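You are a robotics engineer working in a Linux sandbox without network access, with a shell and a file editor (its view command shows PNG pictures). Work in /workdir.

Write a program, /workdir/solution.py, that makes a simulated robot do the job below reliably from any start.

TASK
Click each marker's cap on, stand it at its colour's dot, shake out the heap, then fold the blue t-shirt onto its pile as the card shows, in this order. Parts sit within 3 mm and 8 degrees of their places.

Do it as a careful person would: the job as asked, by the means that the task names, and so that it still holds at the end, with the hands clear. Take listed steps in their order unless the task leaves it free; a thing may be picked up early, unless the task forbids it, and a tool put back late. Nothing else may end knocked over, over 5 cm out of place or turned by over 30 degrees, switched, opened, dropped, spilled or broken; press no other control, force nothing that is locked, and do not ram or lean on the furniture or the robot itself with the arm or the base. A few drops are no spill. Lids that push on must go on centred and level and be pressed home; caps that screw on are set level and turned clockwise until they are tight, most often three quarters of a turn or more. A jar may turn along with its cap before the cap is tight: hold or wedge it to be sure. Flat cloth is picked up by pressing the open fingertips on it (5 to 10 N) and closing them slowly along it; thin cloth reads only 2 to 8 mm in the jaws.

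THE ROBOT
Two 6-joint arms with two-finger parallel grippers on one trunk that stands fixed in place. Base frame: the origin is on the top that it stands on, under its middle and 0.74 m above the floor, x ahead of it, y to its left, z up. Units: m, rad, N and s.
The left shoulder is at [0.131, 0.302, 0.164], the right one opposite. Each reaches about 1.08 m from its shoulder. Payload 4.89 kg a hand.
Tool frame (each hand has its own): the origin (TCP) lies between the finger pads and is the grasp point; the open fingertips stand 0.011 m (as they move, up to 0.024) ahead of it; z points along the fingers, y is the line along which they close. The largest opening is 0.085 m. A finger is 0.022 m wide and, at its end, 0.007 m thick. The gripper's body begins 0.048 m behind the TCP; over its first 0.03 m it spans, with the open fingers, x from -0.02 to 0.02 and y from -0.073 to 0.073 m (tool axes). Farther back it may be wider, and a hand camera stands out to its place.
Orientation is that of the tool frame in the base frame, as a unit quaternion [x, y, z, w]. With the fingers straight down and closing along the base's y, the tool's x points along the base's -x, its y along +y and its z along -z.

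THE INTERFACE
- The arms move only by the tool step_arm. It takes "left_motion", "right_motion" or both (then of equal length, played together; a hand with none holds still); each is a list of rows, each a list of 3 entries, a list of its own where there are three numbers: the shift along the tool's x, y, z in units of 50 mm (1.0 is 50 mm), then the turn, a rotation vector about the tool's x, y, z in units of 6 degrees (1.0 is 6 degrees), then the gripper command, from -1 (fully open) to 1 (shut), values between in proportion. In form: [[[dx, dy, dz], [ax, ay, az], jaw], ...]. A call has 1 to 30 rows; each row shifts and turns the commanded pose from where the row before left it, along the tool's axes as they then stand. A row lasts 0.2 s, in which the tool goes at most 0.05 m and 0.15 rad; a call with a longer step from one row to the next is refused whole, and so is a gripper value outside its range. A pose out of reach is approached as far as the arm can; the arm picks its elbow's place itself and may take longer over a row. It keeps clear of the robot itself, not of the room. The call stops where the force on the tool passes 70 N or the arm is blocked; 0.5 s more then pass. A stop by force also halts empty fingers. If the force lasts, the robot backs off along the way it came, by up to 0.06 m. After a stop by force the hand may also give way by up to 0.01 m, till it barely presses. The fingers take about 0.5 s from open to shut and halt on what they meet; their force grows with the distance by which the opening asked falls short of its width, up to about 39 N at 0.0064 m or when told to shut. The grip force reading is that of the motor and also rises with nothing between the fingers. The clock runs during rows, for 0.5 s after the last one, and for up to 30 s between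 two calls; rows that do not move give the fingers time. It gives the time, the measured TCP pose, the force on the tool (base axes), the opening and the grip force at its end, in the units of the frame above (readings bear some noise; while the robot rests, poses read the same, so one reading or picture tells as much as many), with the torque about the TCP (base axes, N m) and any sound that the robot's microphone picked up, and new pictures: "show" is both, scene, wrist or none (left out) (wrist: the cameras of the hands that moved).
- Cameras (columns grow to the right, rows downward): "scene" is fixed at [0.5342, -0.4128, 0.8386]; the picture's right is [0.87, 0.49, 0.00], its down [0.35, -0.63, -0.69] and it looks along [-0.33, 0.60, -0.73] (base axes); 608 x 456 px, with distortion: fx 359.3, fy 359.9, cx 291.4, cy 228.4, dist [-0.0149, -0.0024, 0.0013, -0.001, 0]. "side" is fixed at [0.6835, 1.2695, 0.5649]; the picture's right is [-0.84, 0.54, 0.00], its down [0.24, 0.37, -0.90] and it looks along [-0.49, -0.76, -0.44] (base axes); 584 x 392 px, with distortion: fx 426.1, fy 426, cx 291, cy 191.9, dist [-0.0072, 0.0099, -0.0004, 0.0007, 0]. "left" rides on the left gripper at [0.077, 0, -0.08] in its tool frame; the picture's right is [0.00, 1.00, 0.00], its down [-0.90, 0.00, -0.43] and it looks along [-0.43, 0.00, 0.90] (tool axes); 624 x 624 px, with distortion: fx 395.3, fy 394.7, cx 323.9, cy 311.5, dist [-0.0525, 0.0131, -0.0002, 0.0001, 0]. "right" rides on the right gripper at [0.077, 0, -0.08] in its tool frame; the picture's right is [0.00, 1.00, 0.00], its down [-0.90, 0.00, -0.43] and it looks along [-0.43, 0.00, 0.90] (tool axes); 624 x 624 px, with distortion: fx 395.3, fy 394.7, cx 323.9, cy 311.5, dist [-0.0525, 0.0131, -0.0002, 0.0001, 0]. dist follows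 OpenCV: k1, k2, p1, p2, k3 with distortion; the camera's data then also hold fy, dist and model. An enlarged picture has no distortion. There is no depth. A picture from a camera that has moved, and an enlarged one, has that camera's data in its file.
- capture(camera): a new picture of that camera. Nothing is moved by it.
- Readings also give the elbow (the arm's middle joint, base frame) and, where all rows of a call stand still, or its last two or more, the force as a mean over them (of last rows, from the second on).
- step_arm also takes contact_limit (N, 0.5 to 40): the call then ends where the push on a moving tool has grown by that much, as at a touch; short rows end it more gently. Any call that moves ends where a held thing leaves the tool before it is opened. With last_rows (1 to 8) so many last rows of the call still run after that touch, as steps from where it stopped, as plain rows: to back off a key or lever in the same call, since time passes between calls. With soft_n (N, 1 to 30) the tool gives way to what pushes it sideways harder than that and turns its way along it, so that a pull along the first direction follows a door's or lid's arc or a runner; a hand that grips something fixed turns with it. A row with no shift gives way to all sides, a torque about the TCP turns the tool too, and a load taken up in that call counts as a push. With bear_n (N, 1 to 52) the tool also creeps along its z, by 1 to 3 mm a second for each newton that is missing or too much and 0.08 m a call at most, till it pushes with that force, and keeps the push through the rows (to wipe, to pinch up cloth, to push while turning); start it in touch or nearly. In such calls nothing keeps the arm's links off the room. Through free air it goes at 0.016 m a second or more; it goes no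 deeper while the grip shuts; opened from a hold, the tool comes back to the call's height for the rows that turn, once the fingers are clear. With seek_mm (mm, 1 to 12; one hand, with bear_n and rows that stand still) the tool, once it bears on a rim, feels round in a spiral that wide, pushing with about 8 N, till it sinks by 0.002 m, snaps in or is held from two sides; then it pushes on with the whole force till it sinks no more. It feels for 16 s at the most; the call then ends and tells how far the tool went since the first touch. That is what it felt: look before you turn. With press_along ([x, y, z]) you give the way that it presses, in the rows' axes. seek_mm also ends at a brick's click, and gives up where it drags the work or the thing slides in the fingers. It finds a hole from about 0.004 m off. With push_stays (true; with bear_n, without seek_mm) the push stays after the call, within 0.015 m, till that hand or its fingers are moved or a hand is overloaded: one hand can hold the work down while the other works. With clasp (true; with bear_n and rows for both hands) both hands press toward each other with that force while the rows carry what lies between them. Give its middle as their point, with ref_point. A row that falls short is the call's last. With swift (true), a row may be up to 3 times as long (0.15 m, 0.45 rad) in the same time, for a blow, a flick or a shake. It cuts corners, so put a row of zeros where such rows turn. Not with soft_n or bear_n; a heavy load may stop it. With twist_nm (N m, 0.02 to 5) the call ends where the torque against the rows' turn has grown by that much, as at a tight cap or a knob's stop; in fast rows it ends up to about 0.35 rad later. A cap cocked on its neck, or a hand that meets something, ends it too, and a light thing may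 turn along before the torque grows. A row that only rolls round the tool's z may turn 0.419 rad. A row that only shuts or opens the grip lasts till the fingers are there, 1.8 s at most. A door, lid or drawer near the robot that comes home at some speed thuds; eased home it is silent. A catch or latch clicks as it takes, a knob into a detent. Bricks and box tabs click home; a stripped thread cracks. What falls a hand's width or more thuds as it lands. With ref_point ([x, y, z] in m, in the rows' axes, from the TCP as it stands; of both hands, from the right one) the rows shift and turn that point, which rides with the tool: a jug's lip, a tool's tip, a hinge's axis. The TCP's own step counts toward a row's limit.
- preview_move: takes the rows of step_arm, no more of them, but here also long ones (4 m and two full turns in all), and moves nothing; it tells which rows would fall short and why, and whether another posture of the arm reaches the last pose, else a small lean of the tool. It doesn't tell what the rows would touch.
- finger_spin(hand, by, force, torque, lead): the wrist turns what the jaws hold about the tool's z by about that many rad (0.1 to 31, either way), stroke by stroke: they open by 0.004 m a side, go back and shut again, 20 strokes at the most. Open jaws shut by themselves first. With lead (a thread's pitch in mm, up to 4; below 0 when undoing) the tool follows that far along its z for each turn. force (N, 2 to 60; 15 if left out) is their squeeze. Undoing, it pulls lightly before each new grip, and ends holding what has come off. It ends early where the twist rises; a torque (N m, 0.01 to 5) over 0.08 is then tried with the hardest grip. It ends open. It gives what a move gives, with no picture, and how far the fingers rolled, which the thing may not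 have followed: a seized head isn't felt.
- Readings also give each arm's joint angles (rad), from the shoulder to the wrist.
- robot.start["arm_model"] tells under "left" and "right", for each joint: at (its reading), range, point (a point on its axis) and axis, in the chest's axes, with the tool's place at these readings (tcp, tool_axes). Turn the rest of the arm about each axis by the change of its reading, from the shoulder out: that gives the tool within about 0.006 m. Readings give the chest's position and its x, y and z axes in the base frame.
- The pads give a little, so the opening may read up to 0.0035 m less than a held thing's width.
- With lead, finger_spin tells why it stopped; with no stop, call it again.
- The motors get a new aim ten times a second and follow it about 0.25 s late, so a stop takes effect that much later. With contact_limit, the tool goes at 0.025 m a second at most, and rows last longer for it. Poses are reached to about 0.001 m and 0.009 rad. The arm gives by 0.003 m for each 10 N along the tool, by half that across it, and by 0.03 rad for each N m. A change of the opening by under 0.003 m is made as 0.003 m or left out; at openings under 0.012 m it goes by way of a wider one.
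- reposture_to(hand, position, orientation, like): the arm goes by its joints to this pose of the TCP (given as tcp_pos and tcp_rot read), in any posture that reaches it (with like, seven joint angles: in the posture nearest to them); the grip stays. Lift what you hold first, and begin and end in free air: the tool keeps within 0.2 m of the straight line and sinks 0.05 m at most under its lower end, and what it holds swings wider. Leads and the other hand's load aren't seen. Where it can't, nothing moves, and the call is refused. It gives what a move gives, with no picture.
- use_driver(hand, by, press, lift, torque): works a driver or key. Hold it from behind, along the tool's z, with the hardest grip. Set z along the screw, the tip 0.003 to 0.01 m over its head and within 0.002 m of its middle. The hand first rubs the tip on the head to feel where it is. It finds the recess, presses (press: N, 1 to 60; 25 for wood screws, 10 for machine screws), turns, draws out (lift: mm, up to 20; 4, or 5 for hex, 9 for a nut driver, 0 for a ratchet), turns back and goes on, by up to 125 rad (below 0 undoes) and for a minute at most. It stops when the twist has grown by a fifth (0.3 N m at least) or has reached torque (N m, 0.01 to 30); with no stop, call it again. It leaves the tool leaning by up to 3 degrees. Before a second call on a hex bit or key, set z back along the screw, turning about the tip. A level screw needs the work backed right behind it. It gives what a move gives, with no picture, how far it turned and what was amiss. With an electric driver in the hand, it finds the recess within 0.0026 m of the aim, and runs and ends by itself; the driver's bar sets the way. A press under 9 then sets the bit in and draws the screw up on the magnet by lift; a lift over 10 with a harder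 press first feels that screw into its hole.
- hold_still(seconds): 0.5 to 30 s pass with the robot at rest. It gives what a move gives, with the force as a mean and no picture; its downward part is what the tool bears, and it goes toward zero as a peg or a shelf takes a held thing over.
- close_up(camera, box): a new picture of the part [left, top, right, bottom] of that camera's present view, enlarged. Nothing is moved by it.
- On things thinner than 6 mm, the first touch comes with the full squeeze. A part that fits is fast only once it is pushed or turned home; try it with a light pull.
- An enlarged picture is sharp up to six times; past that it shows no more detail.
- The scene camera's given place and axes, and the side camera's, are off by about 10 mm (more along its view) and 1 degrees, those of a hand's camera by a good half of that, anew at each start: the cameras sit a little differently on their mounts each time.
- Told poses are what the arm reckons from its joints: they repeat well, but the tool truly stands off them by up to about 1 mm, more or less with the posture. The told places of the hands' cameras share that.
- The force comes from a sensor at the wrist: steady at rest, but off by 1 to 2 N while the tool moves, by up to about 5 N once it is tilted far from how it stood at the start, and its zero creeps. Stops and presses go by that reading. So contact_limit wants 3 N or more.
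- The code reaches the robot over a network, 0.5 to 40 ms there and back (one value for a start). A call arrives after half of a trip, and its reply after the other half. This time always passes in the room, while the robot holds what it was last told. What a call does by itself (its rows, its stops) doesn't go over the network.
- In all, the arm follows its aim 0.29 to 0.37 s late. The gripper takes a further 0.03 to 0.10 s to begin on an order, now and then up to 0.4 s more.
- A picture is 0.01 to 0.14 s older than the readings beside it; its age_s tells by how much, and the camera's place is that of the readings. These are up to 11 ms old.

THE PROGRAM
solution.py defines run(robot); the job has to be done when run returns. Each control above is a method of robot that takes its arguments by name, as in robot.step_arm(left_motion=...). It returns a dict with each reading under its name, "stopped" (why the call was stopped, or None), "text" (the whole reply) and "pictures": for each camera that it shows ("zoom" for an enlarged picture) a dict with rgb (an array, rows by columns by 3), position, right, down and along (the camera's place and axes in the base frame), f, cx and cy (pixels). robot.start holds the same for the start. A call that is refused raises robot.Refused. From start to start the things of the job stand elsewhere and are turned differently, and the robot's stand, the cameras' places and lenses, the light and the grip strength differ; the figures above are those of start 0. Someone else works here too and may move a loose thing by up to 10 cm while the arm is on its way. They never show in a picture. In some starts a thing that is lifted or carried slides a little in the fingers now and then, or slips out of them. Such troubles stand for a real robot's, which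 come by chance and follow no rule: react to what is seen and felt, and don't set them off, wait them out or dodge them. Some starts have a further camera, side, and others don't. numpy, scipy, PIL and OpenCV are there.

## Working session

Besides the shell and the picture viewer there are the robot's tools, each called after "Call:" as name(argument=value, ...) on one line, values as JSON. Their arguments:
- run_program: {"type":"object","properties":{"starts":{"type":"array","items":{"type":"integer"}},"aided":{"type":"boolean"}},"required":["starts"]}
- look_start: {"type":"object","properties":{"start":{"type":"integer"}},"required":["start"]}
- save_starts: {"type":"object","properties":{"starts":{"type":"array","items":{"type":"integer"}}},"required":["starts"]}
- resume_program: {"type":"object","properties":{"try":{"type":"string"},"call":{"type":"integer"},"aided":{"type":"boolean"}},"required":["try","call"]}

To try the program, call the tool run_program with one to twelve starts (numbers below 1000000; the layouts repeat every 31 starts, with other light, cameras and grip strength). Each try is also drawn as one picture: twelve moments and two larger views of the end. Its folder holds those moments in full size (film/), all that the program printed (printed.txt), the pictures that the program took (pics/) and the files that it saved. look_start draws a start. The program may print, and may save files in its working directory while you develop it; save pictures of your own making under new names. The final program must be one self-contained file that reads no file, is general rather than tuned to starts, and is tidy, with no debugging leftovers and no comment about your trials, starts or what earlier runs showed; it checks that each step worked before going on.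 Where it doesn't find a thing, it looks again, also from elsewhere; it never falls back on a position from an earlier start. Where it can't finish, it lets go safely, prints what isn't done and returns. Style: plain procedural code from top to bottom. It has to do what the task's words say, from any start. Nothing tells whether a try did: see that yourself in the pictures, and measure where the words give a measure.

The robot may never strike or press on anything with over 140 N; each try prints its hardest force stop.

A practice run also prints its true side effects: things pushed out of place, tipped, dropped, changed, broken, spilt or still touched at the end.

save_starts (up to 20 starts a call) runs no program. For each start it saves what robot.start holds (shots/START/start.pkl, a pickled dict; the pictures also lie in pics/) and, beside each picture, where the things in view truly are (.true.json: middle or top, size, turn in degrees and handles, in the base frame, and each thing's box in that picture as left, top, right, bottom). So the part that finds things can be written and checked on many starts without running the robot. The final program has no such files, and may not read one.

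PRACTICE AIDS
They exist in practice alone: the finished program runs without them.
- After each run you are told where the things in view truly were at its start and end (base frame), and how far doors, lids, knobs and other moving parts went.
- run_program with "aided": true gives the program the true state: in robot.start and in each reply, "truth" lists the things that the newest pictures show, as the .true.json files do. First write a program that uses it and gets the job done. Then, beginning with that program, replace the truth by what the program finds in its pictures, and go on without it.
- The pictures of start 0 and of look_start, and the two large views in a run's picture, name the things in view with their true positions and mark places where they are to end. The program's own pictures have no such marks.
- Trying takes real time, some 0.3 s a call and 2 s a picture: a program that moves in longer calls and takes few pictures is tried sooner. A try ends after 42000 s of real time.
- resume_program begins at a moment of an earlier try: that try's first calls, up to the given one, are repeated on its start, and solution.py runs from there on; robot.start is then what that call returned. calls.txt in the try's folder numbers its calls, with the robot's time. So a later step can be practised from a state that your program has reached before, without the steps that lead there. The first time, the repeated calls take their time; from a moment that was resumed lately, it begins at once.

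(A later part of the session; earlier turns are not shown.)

```bash
cd /workdir && cat src/cloth.py && cat src/main.py && cat dev.sh && cat src/b3.py 2>/dev/null || cat b3.py
```

```text
FILM = set()  #D
LAYER = 0.0008
LEANS = np.array([(heading, tilt) for heading in range(0, 360, 20) for tilt in (-30, -15, 0, 15, 30, 45, 58)], float)


def fingers_at(point, R, width=0.0):
    """The tool's place at which the lowest edge of the fingertips is at the point."""
    return np.array(point, float) - R[..., 2] * tip_ahead(width) + R[..., 0] * 0.011 * np.clip(R[..., 2:, 0] / 0.25, -1, 1)


def tip_of(hand):
    p, R = pose(hand)
    return p - fingers_at(np.zeros(3), R, opening(hand))


def lean_of(hand):
    R = pose(hand)[1]
    return np.array([math.atan2(-R[0, 1], R[1, 1]) / DEG + 180, math.asin(R[2, 0]) / DEG])


def options(hand, point, leans, sway):
    """The poses with these leans that bring the fingertips to the point and leave the arm room."""
    R = sway @ Rot.from_euler("ZY", leans * [1, -1], degrees=True).as_matrix() @ tool()
    p = fingers_at(point, R)
    roll, margin, spheres = arm(hand, p, R)
    table = {"p": p, "R": R, "roll": roll, "spheres": spheres, "free": gaps(margin, spheres), "lean": leans}
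    return {key: column[table["free"] > 0.003] for key, column in table.items()}


def cramp(gap):
    return (np.maximum(0.03 - gap, 0) / 0.012) ** 4


def plan(given, closing=None, slant=0.0, spacing=0.09):
    """Legs of tool poses that take each hand's fingertips along its track, with room for both arms. A track's points are (x, y, z)
    or (x, y, z, degrees by which the hand has turned). The hands go on from where they are; or, given the ways in which their fingers
    should close at the second point, they begin at the first."""
    tracks = {h: np.array([np.r_[point, 0][:4] for point in [tip_of(h)] * (closing is None) + list(t)]) for h, t in given.items()}
    lengths = np.max([np.linalg.norm(np.diff(t, axis=0) * [1, 1, 1, 0.002], axis=1) for t in tracks.values()], axis=0)
    marks = np.r_[0, np.cumsum(np.maximum(np.ceil(lengths / spacing), 1))].astype(int)
    points = {h: np.transpose([np.interp(np.arange(marks[-1] + 1), marks, column) for column in t.T]) for h, t in tracks.items()}
    stages, total = [], 0
    for k in range(marks[-1] + 1):
        stage, cost = {}, {}
        for hand in HANDS:
            if hand not in tracks or (k == 0 and closing is None):
                p, R = pose(hand)
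                roll, _, spheres = arm(hand, p[None], R[None])
                stage[hand] = {"p": p[None], "R": R[None], "roll": roll, "spheres": spheres, "free": np.ones(1), "lean": lean_of(hand)[None], "turned": 0}
            else:
                first = lean_of(hand)[0] if closing is None else math.atan2(closing[hand][1], closing[hand][0]) / DEG + 90
                sway = spin(np.cross(Z, closing[hand]), slant) if closing and k <= marks[1] else np.eye(3)
                stage[hand] = options(hand, points[hand][k, :3], LEANS + [first + points[hand][k, 3], 0], sway) | {"turned": points[hand][k, 3]}
            if not len(stage[hand]["p"]):
                raise Stuck("an arm can't reach the shirt")
            cost[hand] = cramp(stage[hand]["free"]) + 0.3 * (stage[hand]["lean"][:, 1] / 30) ** 2
            if hand in tracks and k > 0:
                cost[hand] = cost[hand] + 8 * np.sin((stage[hand]["lean"][:, 0] - first - points[hand][k, 3]) * DEG) ** 2
            if k == marks[1] and hand in (closing or ()):
                cost[hand] = cost[hand] + 2 * (stage[hand]["lean"][:, 1] / 30) ** 2 + 20 * np.cross(stage[hand]["R"][:, :, 1], closing[hand])[:, 2] ** 2
        gap = np.array([apart(spheres, stage["right"]["spheres"]) for spheres in stage["left"]["spheres"]])
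        here = cost["left"][:, None] + cost["right"] + cramp(gap) + 1e6 * (gap < 0.003) * (k > 0 or closing is not None)
        for hand in HANDS * (k > 0):
            now, before = stage[hand], stages[-1][hand]
            change = np.abs((now["lean"] - before["lean"][:, None] - [now["turned"] - before["turned"], 0] + 180) % 360 - 180) / [20, 15]
            jump = (change.max(-1) > 1.6) | (np.abs(now["roll"] - before["roll"][:, None]) > 2)
            ways = total[:, None, :] + (2 * (change ** 2).sum(-1) + 1e6 * jump)[:, :, None]
            now["from"], total = ways.argmin(0).T, ways.min(0).T
        total = total + here
        stages.append(stage)
    i, j = np.unravel_index(total.argmin(), total.shape)
    poses = []
    for stage in stages[::-1]:
        poses.insert(0, {h: (stage[h]["p"][n], stage[h]["R"][n]) for h, n in zip(HANDS, (i, j))})
        if "from" in stage["left"]:
            j = stage["right"]["from"][i, j]
            i = stage["left"]["from"][j, i]
    between = [arm(h, *stacked([q for a, b in zip(poses, poses[1:]) for q in line(a[h], b[h], 3)]))[2] for h in HANDS]
    if spacing > 0.04 and (total.min() >= 1e6 or apart(*between).min() < 0.003):
        return plan(given, closing, slant, 0.03)
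    if total.min() >= 1e6:
        raise Stuck("the arms have no room for a move with the shirt")
    S["plan cost"] = total.min()  #D
    return [[{h: stop[h] for h in tracks} for stop in poses[a:b]] for a, b in zip(np.r_[0, marks[:-1] + 1], marks + 1)][closing is None:]


def follow(legs, step=0.048, **kw):
    """Plays planned legs with the shirt in hand."""
    reply = go(*sum(legs, []), step=step, **kw)
    if any(opening(h) < LAYER for h in legs[0][0]):
        raise Stuck("the shirt slipped out of the fingers")
    return reply


def stroked(track, stroke):
    """The track with two more points: to stroke the edge flat once it is let go, and to rise from it."""
    end = np.r_[track[-1], 0][:4]
    return list(track) + [end + np.r_[stroke, 0], end + np.r_[stroke + 0.07 * Z, 0]]


def lay(legs, step, width=0.028):
    """Carries the shirt along all but the last two legs, opens the fingers and goes on along those."""
    *carry, stroke, rise = legs
    follow(carry, step)
    film("over", FILM)  #D
    FILM and truth("over")  #D
    opened = {h: (0.7 * p + 0.3 * stroke[-1][h][0], R, width) for h, (p, R) in carry[-1][-1].items()}
    go(opened | {"rows": 3}, stroke[-1] | {"step": 0.012}, *rise)


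def press(poses, width, push):
    """Lowers the open fingertips to these poses and presses them on the cloth."""
    go(*({h: (p + 0.011 / R[2, 2] * R[:, 2] + above * Z, R, width) for h, (p, R) in poses.items()} | {"step": step} for above, step in [(0.016, 0.035), (0, 0.009)]))
    unloaded, short = {h: force(h) for h in poses}, list(poses)
    for _ in range(3):
        go({h: pose(h) for h in short} | {"rows": 3}, bear_n=push)
        print("press", *[f"{h[0]} {(unloaded[h] - force(h)) @ pose(h)[1][:, 2]:.1f} {tip_of(h)[2]:.4f}" for h in short])  #D
        short = [h for h in short if (unloaded[h] - force(h)) @ pose(h)[1][:, 2] < 0.55 * push]
        if not short:
            break


def slide(moves):
    """Presses on the cloth and draws it along the table; each hand has its spot, its shift and the way along which its fingers stand."""
    tracks = {h: [spot + 0.07 * Z, spot, spot + shift, spot + shift + 0.05 * Z] for h, (spot, shift, _) in moves.items()}
    hover, down, _, rise = plan(tracks, {h: way for h, (_, _, way) in moves.items()})
    approach({h: (p, R, 0.02) for h, (p, R) in hover[0].items()})
    press(down[-1], 0.02, 7)
    go({h: (pose(h)[0] + shift, pose(h)[1]) for h, (_, shift, _) in moves.items()}, step=0.006, bear_n=7)
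    say("slide " + " ".join(f"{h[0]}{lean_of(h).round()} {moves[h][1][:2]}" for h in moves))  #D
    go({h: (pose(h)[0] + 0.015 * Z, pose(h)[1]) for h in moves}, *rise)


def gather(poses, width):
    """Presses the fingertips on the cloth and closes them along it."""
    press(poses, width, 10)
    go(*({h: (*pose(h), gap) for h in poses} for gap in np.r_[np.linspace(width, 0.015, 4)[1:], 0, 0]), bear_n=10)


def sweep_up(poses, width, closing):
    """Pins a thick edge with the inner fingers while the outer ones skim along and sweep it up; for that the hands lean more as they close."""
    def closed_to(gap, above=0.0):
        lean, stop = min(0.0098 / (gap + 0.007), 0.27), {}
        for hand, (p, R) in poses.items():
            out = closing[hand]
            tips = p - fingers_at(np.zeros(3), R) - (width - gap) / 2 * out + (above + (gap / 2 + 0.007) * lean) * Z
            R = spin(np.cross(Z, out), lean + R[2, 1] * np.sign(R[:, 1] @ out)) @ R
            stop[hand] = fingers_at(tips, R, gap), R, gap * (gap > 0.01)
        return stop

    go(closed_to(width, 0.025), closed_to(width) | {"step": 0.009})
    say("on")  #D
    film("on", FILM & set(closing))  #D
    go(*map(closed_to, np.r_[np.linspace(width, 0.015, 8)[1:], 0.007, 0.007]), bear_n=10)
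    film("took", FILM & set(closing))  #D


def pinch(tracks, closing, width=0.028, layers=2):
    """Pinches so many layers at the cloth's edge, at the first point of each hand's track, and farther in if it gets too few.
    The fingers close along the given ways out of the cloth. Gives the legs that are planned from there on."""
    hover, down, *legs = plan({h: [t[0] + 0.07 * Z] + t for h, t in tracks.items()}, closing, (layers > 2) * layers / 60)
    approach({h: (p, R, width) for h, (p, R) in hover[0].items()})
    for farther in (0, 0.004, 0.009):
        poses = {h: (down[-1][h][0] - farther * out, down[-1][h][1]) for h, out in closing.items()}
        if farther:
            release(0.02, closing)
        if layers > 4:
            sweep_up(poses, width, closing)
        else:
            gather(poses, width + farther)
        say("pinch " + " ".join(f"{h[0]}{lean_of(h).round()}" for h in tracks) + f" cost {S['plan cost']:.0f}")  #D
        closing = {h: out for h, out in closing.items() if opening(h) < (0.65 * layers + 0.4) * LAYER}
        if not closing:
            return legs
    raise Stuck("the fingers didn't get hold of the shirt")


def release(width, hands):
    go({h: (*pose(h), width) for h in hands} | {"rows": 3}, {h: (pose(h)[0] + 0.05 * (tip_of(h)[2] < 0.12) * Z, pose(h)[1]) for h in hands} | {"step": 0.026})


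def shake(hands, size, n):
    now = {h: pose(h) for h in hands}
    follow([[{h: (p - Z * down, R) for h, (p, R) in now.items()} for down in [size, 0] * n + [0, 0]]], step=0.14, swift=True)


def put_block_back():
    """Slides the marker block to where it stood at first, and looks whether the markers still stand in it."""
    approach({"left": ASIDE, "right": (*rest(), OPEN)})
    find_block()
    slide_block(np.zeros(3))
    for colour in COLOURS:
        if (colour, "standing") in S["rods"] and not stands(colour):
            del S["rods"][colour, "standing"]


def let_go():
    attempt(put_shirt_down)
    attempt(release, 0.04, HANDS)
    attempt(approach, {"left": ASIDE, "right": (*PARK["right"], OPEN)})


def run(robot):
    begin(robot)
    prepare()  #D
    folded = False
    if attempt(set_up_cameras) or attempt(set_up_cameras):
        attempt(place_markers)
        folded = not loose_markers() and attempt(fold_shirt)
        attempt(put_block_back)
        if folded and loose_markers():
            attempt(place_markers)
            attempt(put_block_back)
    for colour in loose_markers():
        print(f"Not done: the {colour} marker doesn't stand capped at its dot.")
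    if not folded:
        print("Not done: the blue t-shirt isn't folded onto its pile.")
    let_go()
    print("RESULT", loose_markers(), folded, S["last"]["time"])  #D
./mk.sh base.py kin.py cam.py dbg.py rods.py markers.py cloth.py see.py shirt.py ${1:-main.py}


def drawing_in(span, right_angle, left_angle):
    goal, tracks = best_lie(), {h: [] for h in HANDS}
    out, angle, front, end = ways(goal)[1], goal[2] / DEG, over_the_edge(0, 0.37)["right"] + 0.025 * Y + V["out"] * X, on_shirt(goal, 0.014, -0.16)
    for point, along, slope, down in [(front, 93, 90, 0), (at(front, 0.14), 95, 90, 0), (at(end + 0.33 * out + V["drift"] * Y, 0.10), angle, 60, 0),
                                      (at(end + 0.2 * out + 0.6 * V["drift"] * Y, 0.06), angle, 25, 0), (at(end + 0.06 * out, 0.035), angle, 8, 0.55), (at(end, 0.007), angle, 0, 1)]:
        ahead = ((0.09 - V["lead"]) * down + V["lead"]) * (math.sin(slope * DEG) * Z - math.cos(slope * DEG) * out)
        tracks["right"].append(np.r_[point, along - right_angle])
        tracks["left"].append(np.r_[point + (span - max(0.012, span - 0.368) * down) * unit(0.35 * flat(along * DEG) + ahead), along - left_angle + 35 * down])
    return {h: stroked(track, -0.03 * out) for h, track in tracks.items()}


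def hang(tag):
    call("hold_still", seconds=0.6)
    r = S["robot"].capture(camera="scene")
    t = [t for t in r.get("truth") or [] if t["name"] == "blue t-shirt"]
    o = tip_of("right")
    mm = lambda p: ((np.array(p) - o) * 1e3).round().astype(int)
    if t:
        t = t[0]
        print("hang", tag, "left", mm(tip_of("left")), "hem", *sorted(map(mm, t["own_corners"][:2]), key=lambda p: -p[2]), "cuff", *sorted(map(mm, t["own_corners"][2:]), key=lambda p: -p[2]), "neck", mm(t["neck"]), f"T {(force('right')[1] - force('left')[1]) / 2:.1f}")


def pose_at(span, lead):
    right = tip_of("right")
    follow(plan({"left": [right + span * unit(0.35 * flat(93 * DEG) + lead * Z)], "right": [right]}))


def spread(m, lie, side):
    (cuff, off_cuff), hem, armpit = cuff_hold(m, lie, side, 0.345), hem_hold(m, lie, side), on_shirt(lie, *HALF_SHIRT[2] * [1, side])
    span, free = min(np.linalg.norm(hem - armpit) + np.linalg.norm(cuff - armpit), SIDE_SPAN), clear_of_shoulder([(hem + cuff) / 2])
    lead, V["lead"] = V["lead"], -0.02
    drawing = drawing_in(span, lie[2] / DEG, lie[2] / DEG - 35 * side)
    V["lead"] = lead
    tracks = {h: [spot, spot + free, at(spot + free + 0.03 * X, 0.22)] + drawing[h] for h, spot in [("right", hem), ("left", cuff)]}
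    legs = pinch(tracks, {"right": side * ways(lie)[1], "left": off_cuff})
    follow(legs[:3])
    if V["probe"]:
        shake(HANDS, 0.09, 2)
        hang("a")
    new = stretch(V["span"])
    print("span", span, np.linalg.norm(tip_of("left") - tip_of("right")), force("left"), force("right"))
    if V["probe"]:
        shake(HANDS, 0.09, 2)
        hang("b")
    pose_at(new, V["high"])
    shake(HANDS, 0.09, 2)
    hang("c")
    legs = plan(drawing_in(new, 93, 93))
    follow(legs[:1])
    if V["probe"]:
        hang("d")
    follow(legs[1:2])
    hang("e")
    lay(legs[2:], 0.048)


ORDER = [132, 134, 133, 146, 135, 137, 85, 86, 102, 64, 83, 68]


def run(robot):
    begin(robot)
    prepare()
    def job():
        quick_setup()
        pretend_slid()
        find_pile()
        shake_out(*find_heap())
        S["tag"] = "diag"
        n = ORDER.index(START) if START in ORDER else 0
        for k in range(3):
            m = inspect()
            clear, lie, side = max(((*find_side(m, side, ABOUT_AHEAD), side) for side in (1, -1)), key=lambda f: f[0] + 0.9 * f[2] * (f[0] > 0))
            if k == 2:
                shake_out(*sleeve_hold(m, lie, side))
                S["tag"] = "diag"
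                m = inspect()
                clear, lie, side = *find_side(m, 1, ABOUT_AHEAD), 1
            V.update(dict(zip(("span", "high", "lead"), [(0.395, 0.10, 0.0), (0.395, 0.10, 0.035), (0.395, 0.035, 0.035)][(n + k) % 3])), drift=0.0, out=0.05, probe=k == 0)
            print("variant", V)
            S["tag"] = "flat"
            if not attempt(spread, m, lie, side):
                attempt(put_shirt_down)
                attempt(release, 0.04, HANDS)
        inspect()
    guarded(job)
```

```bash
cd /workdir && cat src/see.py && cat src/dbg.py && cat src/b1.py && cat t78.py
```

```text
CELL = 0.002
CORNER, CELLS = np.array([-0.3, -0.35]), (500, 800)
HALF_SHIRT = np.array([(0, 0), (0, 0.17), (0.28, 0.175), (0.268, 0.21), (0.359, 0.274), (0.438, 0.152), (0.473, 0.074), (0.486, 0.06), (0.476, 0)])


def hidden_in(v, pile):
    """Where in the picture the robot, or the pile, hides what lies on the table."""
    hidden = np.zeros(v["rgb"].shape[:2], np.uint8)
    for hand, side in zip(HANDS, (-1, 1)):
        foot = np.array([at(ARM_BASE * side, z) * [side, 1, 1] for z in (0.03, 0.1, 0.17)])
        for centres, radii in [(arm(hand, *pose(hand))[2], ARM_RADII), hand_balls(*pose(hand), opening(hand)), (foot, np.full(3, 0.072))]:
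            for pixel, depth, radius in zip(project(v, centres), (centres - v["place"]) @ v["axes"][:, 2], radii):
                if depth > 1.5 * radius and np.abs(pixel).max() < 2000:
                    cv2.circle(hidden, pixel.astype(int).tolist(), int(6 + 1.12 * v["lens"][0, 0] * radius / depth), 1, -1)
    corners = np.array(list(itertools.product(*(boxes()[4] + [[-0.012], [0.012]]).T)))
    if pile and ((corners - v["place"]) @ v["axes"][:, 2]).min() > 0.02:
        cv2.fillConvexPoly(hidden, cv2.convexHull(project(v, corners).astype(np.int32)), 1)
    return hidden


def glance(hand, pile=True):
    v = snap(hand)
    return dict(v, hidden=hidden_in(v, pile))


def is_blue(rgb):
    a, b = chroma(cv2.GaussianBlur(rgb, (0, 0), 0.8))
    return (b > 0.10) & (b - a > 0.28) & (a < 0.02) & (rgb.max(-1) > 20)


def cloth_map(views, z, limits=(-np.inf, np.inf)):
    """The shirt as seen from above at the level z, within limits in y: which cells are seen, and how far each lies outside its outline."""
    grid = np.dstack([*(CORNER[:, None, None] + CELL * np.indices(CELLS)), np.full(CELLS, z)])
    rgb, seen = np.zeros((*CELLS, 3), np.uint8), np.zeros(CELLS, bool)
    for v in views:
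        new = warp(v, grid, 255 - 255 * v["hidden"]) == 255
        rgb[new & ~seen], seen = warp(v, grid)[new & ~seen], seen | new
    distance, nearest = ndimage.distance_transform_edt(~seen, return_indices=True)
    blue = is_blue(rgb[tuple(nearest)]) & (distance < 0.03 / CELL) & (limits[0] < grid[..., 1]) & (grid[..., 1] < limits[1])
    labels, count = ndimage.label(ndimage.binary_opening(ndimage.binary_fill_holes(ndimage.binary_closing(blue, iterations=2))))
    areas = ndimage.sum(seen, labels, range(1, count + 1)) * CELL ** 2
    if not count or areas.max() < 0.004:
        return None
    body = labels == 1 + areas.argmax()
    outside = np.where(body, 0.5 - ndimage.distance_transform_edt(body), ndimage.distance_transform_edt(~body) - 0.5) * CELL
    return {"rgb": rgb, "seen": seen, "body": body & seen, "outside": outside, "points": CORNER + CELL * np.argwhere(body & seen)}


def read(m, layer, points):
    return ndimage.map_coordinates(m[layer].astype(np.float32, copy=False), ((np.asarray(points)[..., :2] - CORNER) / CELL).T, order=1, mode="nearest")


def on_shirt(lie, u, w, z=0.0):
    """The point that lies u up from the middle of the hem and w to its right, for a shirt that lies at (x, y, angle)."""
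    return at(lie, z) + np.multiply.outer(u, flat(lie[2])) + np.multiply.outer(w, flat(lie[2] - math.pi / 2))


def in_shirt(lie, points):
    offset = np.asarray(points)[..., :2] - lie[:2]
    return offset @ flat(lie[2])[:2], offset @ flat(lie[2] - math.pi / 2)[:2]


def outline(sides):
    """Points (u, w) along these sides of the flat shirt, a centimetre apart, and the way out from each."""
    legs = [(np.linspace(a, b, math.ceil(np.linalg.norm(b - a) / 0.01), endpoint=False), unit((b - a)[::-1] * [-1, 1])) for a, b in zip(HALF_SHIRT, HALF_SHIRT[1:])]
    edge, out = np.vstack([points for points, _ in legs]), np.vstack([np.tile(way, (len(points), 1)) for points, way in legs])
    return np.vstack([edge * [1, s] for s in sides]), np.vstack([out * [1, s] for s in sides])


def refine(m, lie, edge):
    """The lie near this one at which the edge best follows the shirt's outline, and the misses at those of its points that are seen."""
    seen = read(m, "seen", on_shirt(lie, *edge.T)) > 0.5
    fit = least_squares(lambda x: read(m, "outside", on_shirt(x, *edge[seen].T)), lie, x_scale=[1, 1, 4], diff_step=1e-3, loss="cauchy", f_scale=0.005, max_nfev=30)
    return fit.x, np.where(seen, read(m, "outside", on_shirt(fit.x, *edge.T)), np.nan)


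def match(m, edge, out, angles):
    """The lie, anywhere and at about one of these angles, at which the edge best follows the shirt's outline, and its misses."""
    low, high = ((m["points"].min(0) - 0.05 - CORNER) / CELL).astype(int).clip(0), ((m["points"].max(0) + 0.05 - CORNER) / CELL).astype(int)
    signs = np.where(m["body"], 1.0, -1.0 * m["seen"])[low[0]:high[0]:2, low[1]:high[1]:2].astype(np.float32)
    middle, best = edge.mean(0), (-np.inf,)
    for angle in np.array(angles) * DEG:
        kernel = np.zeros((181, 181), np.float32)
        for offset in (-0.03, -0.016, -0.006, 0.006, 0.016):
            cells = np.round(on_shirt((0, 0, angle), *(edge - middle + offset * out).T)[:, :2] / (2 * CELL)).astype(int) + 90
            np.add.at(kernel, tuple(cells.T), 1 if offset < 0 else -1.5)
        scores = cv2.filter2D(np.pad(signs, 1, constant_values=-1), -1, kernel, borderType=cv2.BORDER_REPLICATE)[1:-1, 1:-1]
        place = CORNER + CELL * (low + 2 * np.array(np.unravel_index(scores.argmax(), scores.shape)))
        best = max(best, (scores.max(), np.r_[on_shirt((*place, angle), *-middle)[:2], angle]), key=lambda b: b[0])
    return refine(m, best[1], edge)


def agreement(misses, within):
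    """The share of an edge that lies so near the outline, where unseen points count half."""
    unseen = np.isnan(misses)
    return ((np.abs(misses[~unseen]) < within).sum() + 0.5 * unseen.sum()) / len(misses)


def side_piece(side):
    """The outline from the hem to the shoulder, in which the armpit counts threefold."""
    edge, out = outline([side])
    counts = (np.abs(edge[:, 1]) > 0.1) * (edge[:, 0] > 0.02) * (1 + 2 * (np.linalg.norm(np.abs(edge) - HALF_SHIRT[2], axis=1) < 0.045))
    return np.repeat(edge, counts, axis=0), np.repeat(out, counts, axis=0)


def top_piece(side):
    """The outline from this side's cuff over the collar to the other shoulder."""
    edge, out = outline([1, -1])
    top = (edge[:, 0] > 0.305) & (edge[:, 1] * side > -0.15)
    return edge[top], out[top]


def find_side(m, side, angles):
    """How clearly this side of the shirt shows in the outline (above 0 if it does), and the lie that it tells."""
    fits = [(*match(m, *piece(side), angles), needed) for piece, needed in [(side_piece, 0.73 - 0.05 * side), (top_piece, 0.845)]]
    return max((((agreement(misses, 0.013) - needed) / (1 - needed), lie) for lie, misses, needed in fits), key=lambda fit: fit[0])


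def find_print(m):
    """The middle of the yellow and red print on the shirt's front; None if it doesn't show."""
    a, b = chroma(m["rgb"])
    cells = np.argwhere(m["body"] & (m["outside"] < -0.008) & (b - a < np.median((b - a)[m["body"]]) - 0.7))
    return CORNER + CELL * cells.mean(0) if len(cells) * CELL ** 2 > 0.0004 else None


def relief(views, grid):
    """The cloth's height over a millimetre grid: the level at which the views agree best on its grain."""
    grains, levels, scores = [], np.arange(0.03, 0.125, 0.001), []
    for v in views:
        light = np.log(v["rgb"].sum(-1, dtype=np.float32) + 20)
        grain = cv2.GaussianBlur(light, (0, 0), 0.8) - cv2.GaussianBlur(light, (0, 0), 3)
        grains.append(grain / np.sqrt(cv2.GaussianBlur(grain ** 2, (0, 0), 4) + 1e-6) * (1 - v["hidden"]))
    for z in levels:
        laid = np.array([warp(v, grid + z * Z, grain) for v, grain in zip(views, grains)])
        scores.append(cv2.GaussianBlur(laid.sum(0) ** 2 - (laid ** 2).sum(0), (0, 0), 5))
    heights = ndimage.median_filter(levels[ndimage.gaussian_filter1d(scores, 1, axis=0).argmax(0)], 11)
    patches = ndimage.label(ndimage.morphological_gradient(heights, 3) < 0.0045)[0]
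    stray = (patches == 0) | (np.bincount(patches.ravel())[patches] < 900)
    return heights[tuple(ndimage.distance_transform_edt(stray, return_indices=True)[1])]


def find_collar(m, lie):
    """The lie near this one at which the shirt's neck follows the outline, and how well it does."""
    edge, out = outline([1, -1])
    neck = np.abs(edge[:, 1]) < 0.085
    edge, neck = edge[neck & (edge[:, 0] > 0.4)], on_shirt(lie, 0.476, 0)
    best = (np.inf,)
    for angle in lie[2] + np.arange(-14, 15, 2) * DEG:
        origins = on_shirt((*neck[:2], angle), *np.meshgrid(np.arange(-0.06, 0.061, 0.003) - 0.476, np.arange(-0.04, 0.041, 0.003))).reshape(-1, 1, 3)
        misses = read(m, "outside", (origins + on_shirt((0, 0, angle), *edge.T)).reshape(-1, 3)).reshape(len(origins), -1)
        scores = np.minimum(np.abs(misses), 0.01).mean(1) + 0.002 * (angle - lie[2]) ** 2
        best = min(best, (scores.min(), np.r_[origins[scores.argmin(), 0, :2], angle]), key=lambda b: b[0])
    return best[1], best[0]

import time as _time, os as _os, re as _re, builtins as _b
_T0 = _time.time()
_m = _re.search(r"start(\d+)", _os.getcwd())
START = int(_m.group(1)) if _m else int(_os.environ.get("START", 0))
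np.set_printoptions(precision=3, suppress=True, linewidth=200)
_LOG = open("log.txt", "w") if _m else None


def print(*a, **k):
    _b.print(*a, file=_LOG, flush=True)


def say(tag=""):
    r = S["last"]
    print(f"[{tag}] t={r['time']} wall={_time.time() - _T0:.0f}", *[f"| {h[0]} {np.round(r[h + '_tcp_pos'], 3).tolist()} F{r[h + '_contact_force']} w{r[h + '_gripper_width']:.4f}" for h in HANDS])


def shot(*cams):
    out = None
    for c in cams:
        r = S["robot"].capture(camera=c)
        for t in r.get("truth") or []:
            if t["name"] == "blue t-shirt":
                out = t
    if out:
        print("   truth", out["own_corners"], out["neck"], out["lies_open"], out["top_z"])
    return out


_call = call


def call(name, **kw):
    r = _call(name, **kw)
    extra = [l for l in r["text"].splitlines() if not _re.match(r"(time|left_|right_|chest|stopped in row|left joints|right joints|head pan|stops so far)", l)]
    if extra and _LOG:
        print("   ##", name, " | ".join(extra)[:300], [np.round(np.r_[r[h + "_tcp_pos"], r[h + "_tcp_rot"]], 3).tolist() for h in HANDS] if "meet" in r["text"] else "")
    return r


import pickle as _pickle
_count = [0]
_snap = snap
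TRUTH = [None]


def snap(hand, tag=""):
    r = S["robot"].capture(camera=hand)
    v = view(r["pictures"][hand], hand)
    t = [t for t in r.get("truth") or [] if t["name"] == "blue t-shirt"]
    TRUTH[0] = t[0] if t else None
    v["truth"] = r.get("truth")
    if tag:
        _count[0] += 1
        if t:
            print("   truth", tag, t[0].get("own_corners"), t[0].get("neck"), t[0].get("lies_open"), t[0].get("top_z"))
        if _LOG:
            _pickle.dump(dict(v=v, truth=TRUTH[0], shift=S["shift"], poses={h: pose(h) for h in HANDS}, all=r.get("truth")), open(f"v{_count[0]:02d}_{tag}.pkl", "wb"))
    return v


def fake_markers():
    for colour in COLOURS:
        S["rods"][colour, "standing"] = dict(kind="standing", colour=colour, length=0.142, centre=at(S["dots"][colour] - 0.0283 * X, 0.088), axis=Z)


def quick_setup():
    if _LOG:
        set_up_cameras()
    else:
        T = {t["name"]: t for t in S["robot"].start["truth"]}
        S["shift"] = at(np.array(T["class board"]["centre"][:2]) - [0.285, -0.002], 0)
        S["table"] = np.array([[-0.33, -0.63], [0.52, 0.80]]) + S["shift"][:2]
        S["dots"] = {c: vec(0.1475, 0.048 + 0.04 * k, 0.049) + S["shift"] for k, c in enumerate(COLOURS)}
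        park("left"); park("right")
    fake_markers()


def keep(tag, views):
    _count[0] += 1
    t = TRUTH[0]
    say(tag)
    if t:
        print("   truth", tag, {k: v for k, v in t.items() if k not in ("name", "box", "centre")})
    if _LOG:
        _pickle.dump(dict(views=views, v=views and views[0], truth=t, shift=S["shift"], mount=S["mount"], poses={h: pose(h) for h in HANDS}), open(f"v{_count[0]:02d}_{tag}.pkl", "wb"))


def resume_setup(path):
    d = _pickle.load(open("/workdir/runs/" + path, "rb"))
    S["shift"] = d["shift"]
    S["table"] = np.array([[-0.33, -0.63], [0.52, 0.80]]) + S["shift"][:2]
    for v in d["views"]:
        place, axes = v["told"]
        S["mount"][v["hand"]] = np.r_[axes.T @ (v["place"] - place), cv2.Rodrigues(axes.T @ v["axes"])[0].ravel()]
    S["mount"].update(d.get("mount", {}))
    S["dots"] = {c: vec(0.1475, 0.048 + 0.04 * k, 0.049) + S["shift"] for k, c in enumerate(COLOURS)}
    fake_markers()
    pretend_slid()
    for h in HANDS:
        S["jaw"][h] = 1.0 if opening(h) < 0.012 else jaw_of(opening(h))


def pretend_slid():
    S["block moved"] = -Y * max(0, S["shift"][1] - 0.01 - S["shift"][0] / 3)
    for rod in S["rods"].values():
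        rod["centre"] = rod["centre"] + S["block moved"]


_FILM = []


def film(tag, cams=HANDS, box=(130, 190, 520, 580)):
    if not _LOG or not cams:
        return
    for c in sorted(cams, key=str):
        if c in HANDS:
            im = S["robot"].capture(camera=c)["pictures"][c]["rgb"][box[1]:box[3], box[0]:box[2]]
        else:
            im = S["robot"].close_up(camera=c[0], box=list(c[1]))["pictures"]["zoom"]["rgb"]
        im = cv2.resize(np.ascontiguousarray(im[:, :, ::-1]), (260, 260), interpolation=cv2.INTER_AREA)
        cv2.putText(im, f"{tag} {c[0]}"[:30], (3, 14), 0, 0.45, (0, 255, 255), 1)
        _FILM.append(im)
    n = 6
    rows = _FILM + [np.zeros_like(_FILM[0])] * (-len(_FILM) % n)
    cv2.imwrite("sheet.png", np.vstack([np.hstack(rows[i:i + n]) for i in range(0, len(rows), n)]))


RUN = int(_re.search(r"runs/(\d+)", _os.getcwd()).group(1)) if _m else int(_os.environ.get("RUN", 0))


def old_map(path, z=0.003):
    resume_setup(path)
    return cloth_map(_pickle.load(open("/workdir/runs/" + path, "rb"))["views"], z)


def guarded(f):
    try:
        f()
    except Exception as e:
        import traceback
        print("CRASH", traceback.format_exc()[-700:])
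        say("end")


def truth(tag, hand="left"):
    snap(hand)
    t = TRUTH[0]
    print("   truth", tag, *(f"{h[0]} {tip_of(h)} {lean_of(h).round()}" for h in HANDS), *([t["own_corners"][:2], t["neck"], t["top_z"], t["corners"]] if t else []))


def oblique():
    approach({"right": lookout("right", vec(0.35, 0.081, 0.06) + S["shift"], 0.36, (100, 120, 80), ASIDE, (65, 55))})
    v = snap("right")
    if _LOG:
        cv2.imwrite("oblique.png", v["rgb"][:, :, ::-1])


def more_views(tag):
    views = []
    for heading, tilt in [(180, 25), (150, 12), (105, 25)]:
        approach({"right": lookout("right", vec(0.35, 0.081, 0.06) + S["shift"], 0.33, (heading, heading + 15), ASIDE, (tilt, tilt + 10))})
        views.append(glance("right", False))
    keep(tag, views)


def failed(e):
    import traceback
    print("STUCK", e, [f.name for f in traceback.extract_tb(e.__traceback__)][1:], S["last"]["time"])


def true_rods(tag):
    r = S["robot"].capture(camera="scene")
    print("   true", tag, *[f"{t['name']} {t['centre']} {t.get('tilt')}" for t in r.get("truth") or [] if "marker" in t["name"]], sep=" | ")


V = {}


def prepare():
    S["dice"] = np.random.default_rng(START)
    global PATIENCE
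    PATIENCE = 430, 680


def run(robot):
    begin(robot)
    prepare()
    def job():
        quick_setup()
        pretend_slid()
        try:
            fold_shirt()
            print("RESULT ok")
        except Stuck:
            inspect()
    guarded(job)
"""each spread: pinch, span, outcome"""
import sys,glob,numpy as np,pickle,re
from t71 import load
for d in [d for r in sys.argv[1:] for d in sorted(glob.glob(f'runs/{r}*'))]:
    log=open(d+'/log.txt').read()
    parts=re.split(r'\n\[(?:diag|flat|flatter|stuck|strip|one|x|table)\]',log)
    fs=[f for f in sorted(glob.glob(d+'/v*.pkl'),key=lambda f:int(re.search(r'/v(\d+)',f).group(1))) if re.search(r'_(diag|flat|flatter|stuck|strip|one|x|table)\.pkl',f)]
    for k,fn in enumerate(fs):
        if not fn.endswith('_flat.pkl'): continue
        G,m=load(fn); S=G['S']
        if m is None: print(fn,'none'); continue
        P=re.findall(r'\[pinch (.*?) cost.*?\| l (\[.*?\]).*?w([\d.]+) \| r (\[.*?\]).*?w([\d.]+)',parts[k])[-1]
        sp=re.search(r'span ([\d.]+) ([\d.]+) \[(.*?)\] \[(.*?)\]',parts[k]); var=re.search(r'variant (.*)',parts[k])
        t0=pickle.load(open(fs[k-1],'rb'))['truth']; t=pickle.load(open(fn,'rb'))['truth']
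        edge,out=G['outline']([1,-1]); lie,mi=G['match'](m,edge,out,G['ABOUT_AHEAD'])
        ok=~np.isnan(mi)&(G['on_shirt'](lie,*edge.T)[:,:2]<S['table'][1]+0.015).all(1)
        share=((mi[ok]<0.01)&(mi[ok]>-0.02)).sum()/max(ok.sum(),100); goal=G['best_lie']()
        hem=sorted([np.array(G['in_shirt'](lie,p)) for p in t['own_corners'][:2]],key=lambda p:p[1])
        print(f"{fn[5:-9].replace('start',''):12s} from {fs[k-1].split('_')[-1][:-4]:7s} dy {S['shift'][1]:+.2f} r{float(P[4])*1e4:3.0f} l{float(P[2])*1e4:3.0f}",re.sub(r'[\s.]+',' ',P[0]),
              sp and f"sp {float(sp[1]):.3f} {float(sp[2]):.3f} T{(float(sp[4].split()[1])-float(sp[3].split()[1]))/2:.1f}",
              f"-> {share:.2f} open {t['lies_open']:.2f} ang {lie[2]*57.3:.0f}/{goal[2]*57.3:.0f} d{((lie-goal)[:2]*1e3).round().astype(int)} hem {(hem[0]*1e3).round().astype(int)} {(hem[1]*1e3).round().astype(int)}",var[1] if var else '')
```

```bash
cd /workdir && cat src/base.py && cat t64.py && cat lg2.py && cat t71.py
```

```text
import itertools
import math
import numpy as np
import cv2
from scipy import ndimage
from scipy.optimize import least_squares
from scipy.spatial.transform import Rotation as Rot

HANDS = ("left", "right")
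X, Y, Z = np.eye(3)
DEG = math.pi / 180
OTHER = {"left": "right", "right": "left"}
OPEN = 0.085
ARM_BASE = np.array([0.06, -0.42, 0.164])
CAMERA = np.array([0.077, 0.0, -0.08])
COLOURS = ("red", "yellow", "green", "purple")
BLOCK_TOP = 0.049
S = {}


class Stuck(Exception):
    pass


def attempt(step, *facts):
    """Does a step that may fail, and tells whether it went through."""
    try:
        step(*facts)
    except Stuck as trouble:
        print(f"Setback: {trouble}.")
        failed(trouble)  #D
        return False
    return True


def unit(v):
    v = np.asarray(v, float)
    return v / max(np.linalg.norm(v), 1e-12)


def vec(x, y, z):
    return np.array([x, y, z], float)


def at(p, z):
    return vec(p[0], p[1], z)


def flat(angle):
    return vec(math.cos(angle), math.sin(angle), 0)


def spin(axis, angle):
    return cv2.Rodrigues(unit(axis) * angle)[0]


def frame(z, y):
    z = unit(z)
    y = np.asarray(y, float)
    y = unit(y - z * (y @ z))
    return np.column_stack([np.cross(y, z), y, z])


def tool(heading=0.0, tilt=0.0):
    """Fingers leaning from straight down toward the heading (degrees); the camera rides on the heading's side."""
    return spin(Z, heading * DEG) @ spin(Y, -tilt * DEG) @ frame(-Z, -Y)


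def begin(robot):
    S.update(robot=robot, last=robot.start, heard="", rods={}, held={}, failures=0, dice=np.random.default_rng(0), shift=np.zeros(3), jaw={h: -1.0 for h in HANDS}, mount={h: np.zeros(6) for h in HANDS},
             table=np.array([[-0.28, -0.53], [0.52, 0.95]]))
    S["block moved"], S["pile moved"] = np.zeros((2, 3))


def call(name, **kw):
    try:
        reply = getattr(S["robot"], name)(**kw)
    except S["robot"].Refused as refusal:
        raise Stuck(f"a call was refused: {refusal}")
    if "left_tcp_pos" in reply:
        S["last"], S["heard"] = reply, reply.get("heard") or S["heard"]
    return reply


def pose(hand):
    r = S["last"]
    return np.array(r[hand + "_tcp_pos"], float), Rot.from_quat(r[hand + "_tcp_rot"]).as_matrix()


def opening(hand):
    return S["last"][hand + "_gripper_width"]


def force(hand):
    return np.array(S["last"][hand + "_contact_force"], float)


def jaw_of(width):
    return float(np.clip(1 - 2 * width / OPEN, -1, 1))


def tip_ahead(width):
    return float(np.interp(width, [0, 0.02, 0.04, 0.06, OPEN], [0.0235, 0.024, 0.022, 0.018, 0.010]))


def line(a, b, n):
    (p, R), (q, Q) = a[:2], b[:2]
    w = Rot.from_matrix(R.T @ Q).as_rotvec()
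    return [(p + (q - p) * k / n, R @ Rot.from_rotvec(w * k / n).as_matrix(), *b[2:]) for k in range(1, n + 1)]


def rows_between(a, b, step, turn):
    return int(max(1, math.ceil(np.linalg.norm(b[0] - a[0]) / step), math.ceil(Rot.from_matrix(a[1].T @ b[1]).magnitude() / turn)))


def play(paths, **kw):
    count = max(len(p) for p in paths.values())
    rows = {}
    for hand, path in paths.items():
        path = list(path) + [path[-1]] * (count - len(path))
        p, R = pose(hand)
        rows[hand] = []
        for q, Q, *width in path:
            if width:
                S["jaw"][hand] = jaw_of(width[0])
            rows[hand].append([(R.T @ (q - p) / 0.05).tolist(), (Rot.from_matrix(R.T @ Q).as_rotvec() / (6 * DEG)).tolist(), S["jaw"][hand]])
            p, R = q, Q
    for i in range(0, count, 30):
        reply = call("step_arm", **{h + "_motion": r[i:i + 30] for h, r in rows.items()}, **kw)
        if reply["stopped"] and "contact_limit" in kw:
            return reply
        if reply["stopped"]:
            raise Stuck("a move was stopped: " + reply["stopped"])
    if "out of reach" in reply["text"] and any(np.linalg.norm(pose(h)[0] - path[-1][0]) > 0.012 for h, path in paths.items()):
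        raise Stuck("an arm fell short of its goal")
    return reply


def through(stops, step=0.048, turn=0.145):
    """Rows for both hands through a list of stops; each stop maps hands to (place, axes[, opening])."""
    hands = [h for h in HANDS if any(h in s for s in stops)]
    now = {h: pose(h) for h in hands}
    paths = {h: [] for h in hands}
    for stop in stops:
        goal = {h: (np.array(stop[h][0], float), *stop[h][1:]) if h in stop else now[h][:2] for h in hands}
        n = max(rows_between(now[h], goal[h], stop.get("step", step), turn) for h in hands)
        for h in hands:
            paths[h] += line(now[h], goal[h], max(n, stop.get("rows", 1)))
        now = goal
    return paths


def go(*stops, step=0.048, turn=0.145, **kw):
    goal = {h: kw.pop(h) for h in HANDS if h in kw}
    return play(through(list(stops) or [goal], step, turn), **kw)
"""table stages in fixed frame with pinch spots: t64.py dirs..."""
from tsee import *
import os,re
n=270; rows=[]
for a in sys.argv[1:]:
  r,_,first=a.partition(':')
  for dr in sorted(glob.glob(f'runs/{r}')):
    log=open(dr+'/log.txt').read(); ims=[]
    parts=re.split(r'\n\[(?:diag|flat|flatter|stuck|strip|one|x|table)\]',log)[1:]
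    fs=[f for f in sorted(glob.glob(dr+'/v*.pkl'),key=lambda f:int(re.search(r'/v(\d+)',f).group(1))) if re.search(r'_(diag|flat|flatter|stuck|strip|one|x|table)\.pkl',f)]
    for f,part in list(zip(fs,parts))[int(first or 0):]:
        d=pickle.load(open(f,'rb')); setup(d); t=d['truth'] or {}
        c,half=np.array([0.27,0.50])+d['shift'][:2],0.36
        g=np.dstack([*np.meshgrid(c[0]+np.linspace(-half,half,n),c[1]+np.linspace(-half,half,n),indexing='ij'),np.full((n,n),0.005)])
        im=np.zeros((n,n,3),np.uint8)
        for v in d['views']:
            ok=warp(v,g,255-255*v['hidden'])==255; im[ok]=warp(v,g)[ok]
        im=np.ascontiguousarray(im[:,:,::-1]); px=lambda p: tuple(int(x) for x in (((np.array(p[:2])-c)/half/2+0.5)*n)[::-1])
        for p in t.get('own_corners',[])[:2]: cv2.circle(im,px(p),2,(0,0,255),-1)
        if 'neck' in t: cv2.circle(im,px(t['neck']),2,(255,0,255),-1)
        q=re.search(r'\[(?:pinch|slide) (.*?)\] t=.*?\| l (\[.*?\]).*?\| r (\[.*?\])',part)
        if q:
            for h,k in (('l[',2),('r[',3)):
                if h in q.group(1): cv2.circle(im,px(eval(q.group(k))),4,(0,255,255),1)
        cv2.putText(im,f[5:-4].replace('start',''),(3,12),0,0.4,(0,255,255),1)
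        ims.append(im)
    rows+=ims
W=int(os.environ.get('W',6)); rows+=[np.zeros((n,n,3),np.uint8)]*(-len(rows)%W)
cv2.imwrite('tmp/a.png',np.vstack([np.hstack(rows[i:i+W]) for i in range(0,len(rows),W)]))
import glob,re,sys
for r in sys.argv[1:]:
  for d in sorted(glob.glob(f'runs/{r}*')):
    out=[]
    for l in open(d+'/log.txt').read().splitlines():
        if l.startswith('   truth'): continue
        if m:=re.match(r'open \[.*?([\d.]+)\s*\] .*\] ([\d.]+) print ([\d.]+) \| 1 (-?\d+) ([\d.]+) \| -1 (-?\d+) ([\d.]+)',l): out.append(f"\n  <{m[2]}{'u' if float(m[3])>4 else 'd'} {m[4]}:{m[5]} {m[6]}:{m[7]}>")
        elif m:=re.match(r'\[pinch (.*) cost (\d+)\] t=([\d.]+).*w([\d.]+) \|.*w([\d.]+)',l): out.append('P'+','.join(f"{h}{int(float(t))}={float(m[4 if h=='l' else 5])*1e4:.0f}" for h,t in re.findall(r'([lr])\[\s*\S+\s+(\S+?)\]',m[1]))+f"@{float(m[3]):.0f}")
        elif m:=re.match(r'\[slide (.*)\] t=',l): out.append('S'+','.join(f"{(float(a)**2+float(b)**2)**.5*1e3:.0f}" for a,b in re.findall(r'\] \[\s*(\S+)\s+(\S+?)\s*\]',m[1])))
        elif m:=re.match(r'length ([\d.]+) span ([\d.]+)',l): out.append(f"L{float(m[1]):.2f}/{float(m[2]):.2f}")
        elif m:=re.match(r'check (-?1) .*\] (.*)',l): out.append(f"chk[{m[2]}]")
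        elif m:=re.match(r'neck off (\[.*?\])',l): out.append("neck"+m[1])
        elif m:=re.match(r'heights (\S+) (\S+) .*?\((\d+)\).*?\((\d+)\)\) low (\S+) collar (\S+)',l): out.append("H"+"/".join(f"{float(m[k])*1e3:.0f}" for k in (1,2,5,6))+f"({m[3]},{m[4]})")
        elif re.match('STUCK|CRASH|failed|on pile|Trace',l): out.append('!'+re.sub(r"'|fold_shirt', |; the commanded pose is now the measured one|a move was stopped: ","",l)[:150]+'!')
    print('==',d[5:],' '.join(out))
import sys, os, glob, pickle, numpy as np
from fake import Fake
from scipy.spatial.transform import Rotation as Rot
np.set_printoptions(precision=3,suppress=True,linewidth=200)
def load(fn):
    n=int(fn.split('start')[1].split('/')[0]); G={}
    exec(open('solution.py').read(),G)
    f=Fake(n%31,G); f.thick=0.007; G['begin'](f); S=G['S']; G['prepare']()
    d=pickle.load(open(fn,'rb'))
    for h,(p,R) in d['poses'].items(): f.r[h+'_tcp_pos']=p.tolist(); f.r[h+'_tcp_rot']=Rot.from_matrix(R).as_quat().tolist()
    S['last']=f.r
    G['film']=G['keep']=G['truth']=lambda *a: None
    G['say']=lambda t='': print('  ',t)
    G['print']=lambda *a: None
    return G,G['old_map'](fn[5:])
if __name__=='__main__':
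    G,m=load(sys.argv[1]); hand=sys.argv[2]
    play=G['play']
    def p2(paths,**k):
        print('call',{h:len(p) for h,p in paths.items()})
        for i,(p,R,*_) in enumerate(paths.get(hand,[])):
            c=G['arm'](hand,p,R)[2]; x,y,z=c.T; r=G['ARM_RADII']
            b=np.hypot(np.hypot(x-0.06,np.abs(y)-0.42),np.maximum(z-0.18,0))-r-0.072
            t=np.hypot(x,y)-r
            if b[20:].min()<0.06 or t.min()<0.07: print('   ',i+1,p,R[:,2],R[:,0],'base',20+b[20:].argmin(),b[20:].min().round(3),b[34:].round(3),'trunk',t.argmin(),t.min().round(3),z[t.argmin()].round(2))
        return play(paths,**k)
    G['play']=p2
    class Done(Exception): pass
    def stop(*a): raise Done
    G[sys.argv[3]]=stop
    st,*facts=next(G['next_steps'](m,[]))
    try: st(*facts)
    except Done: pass
```

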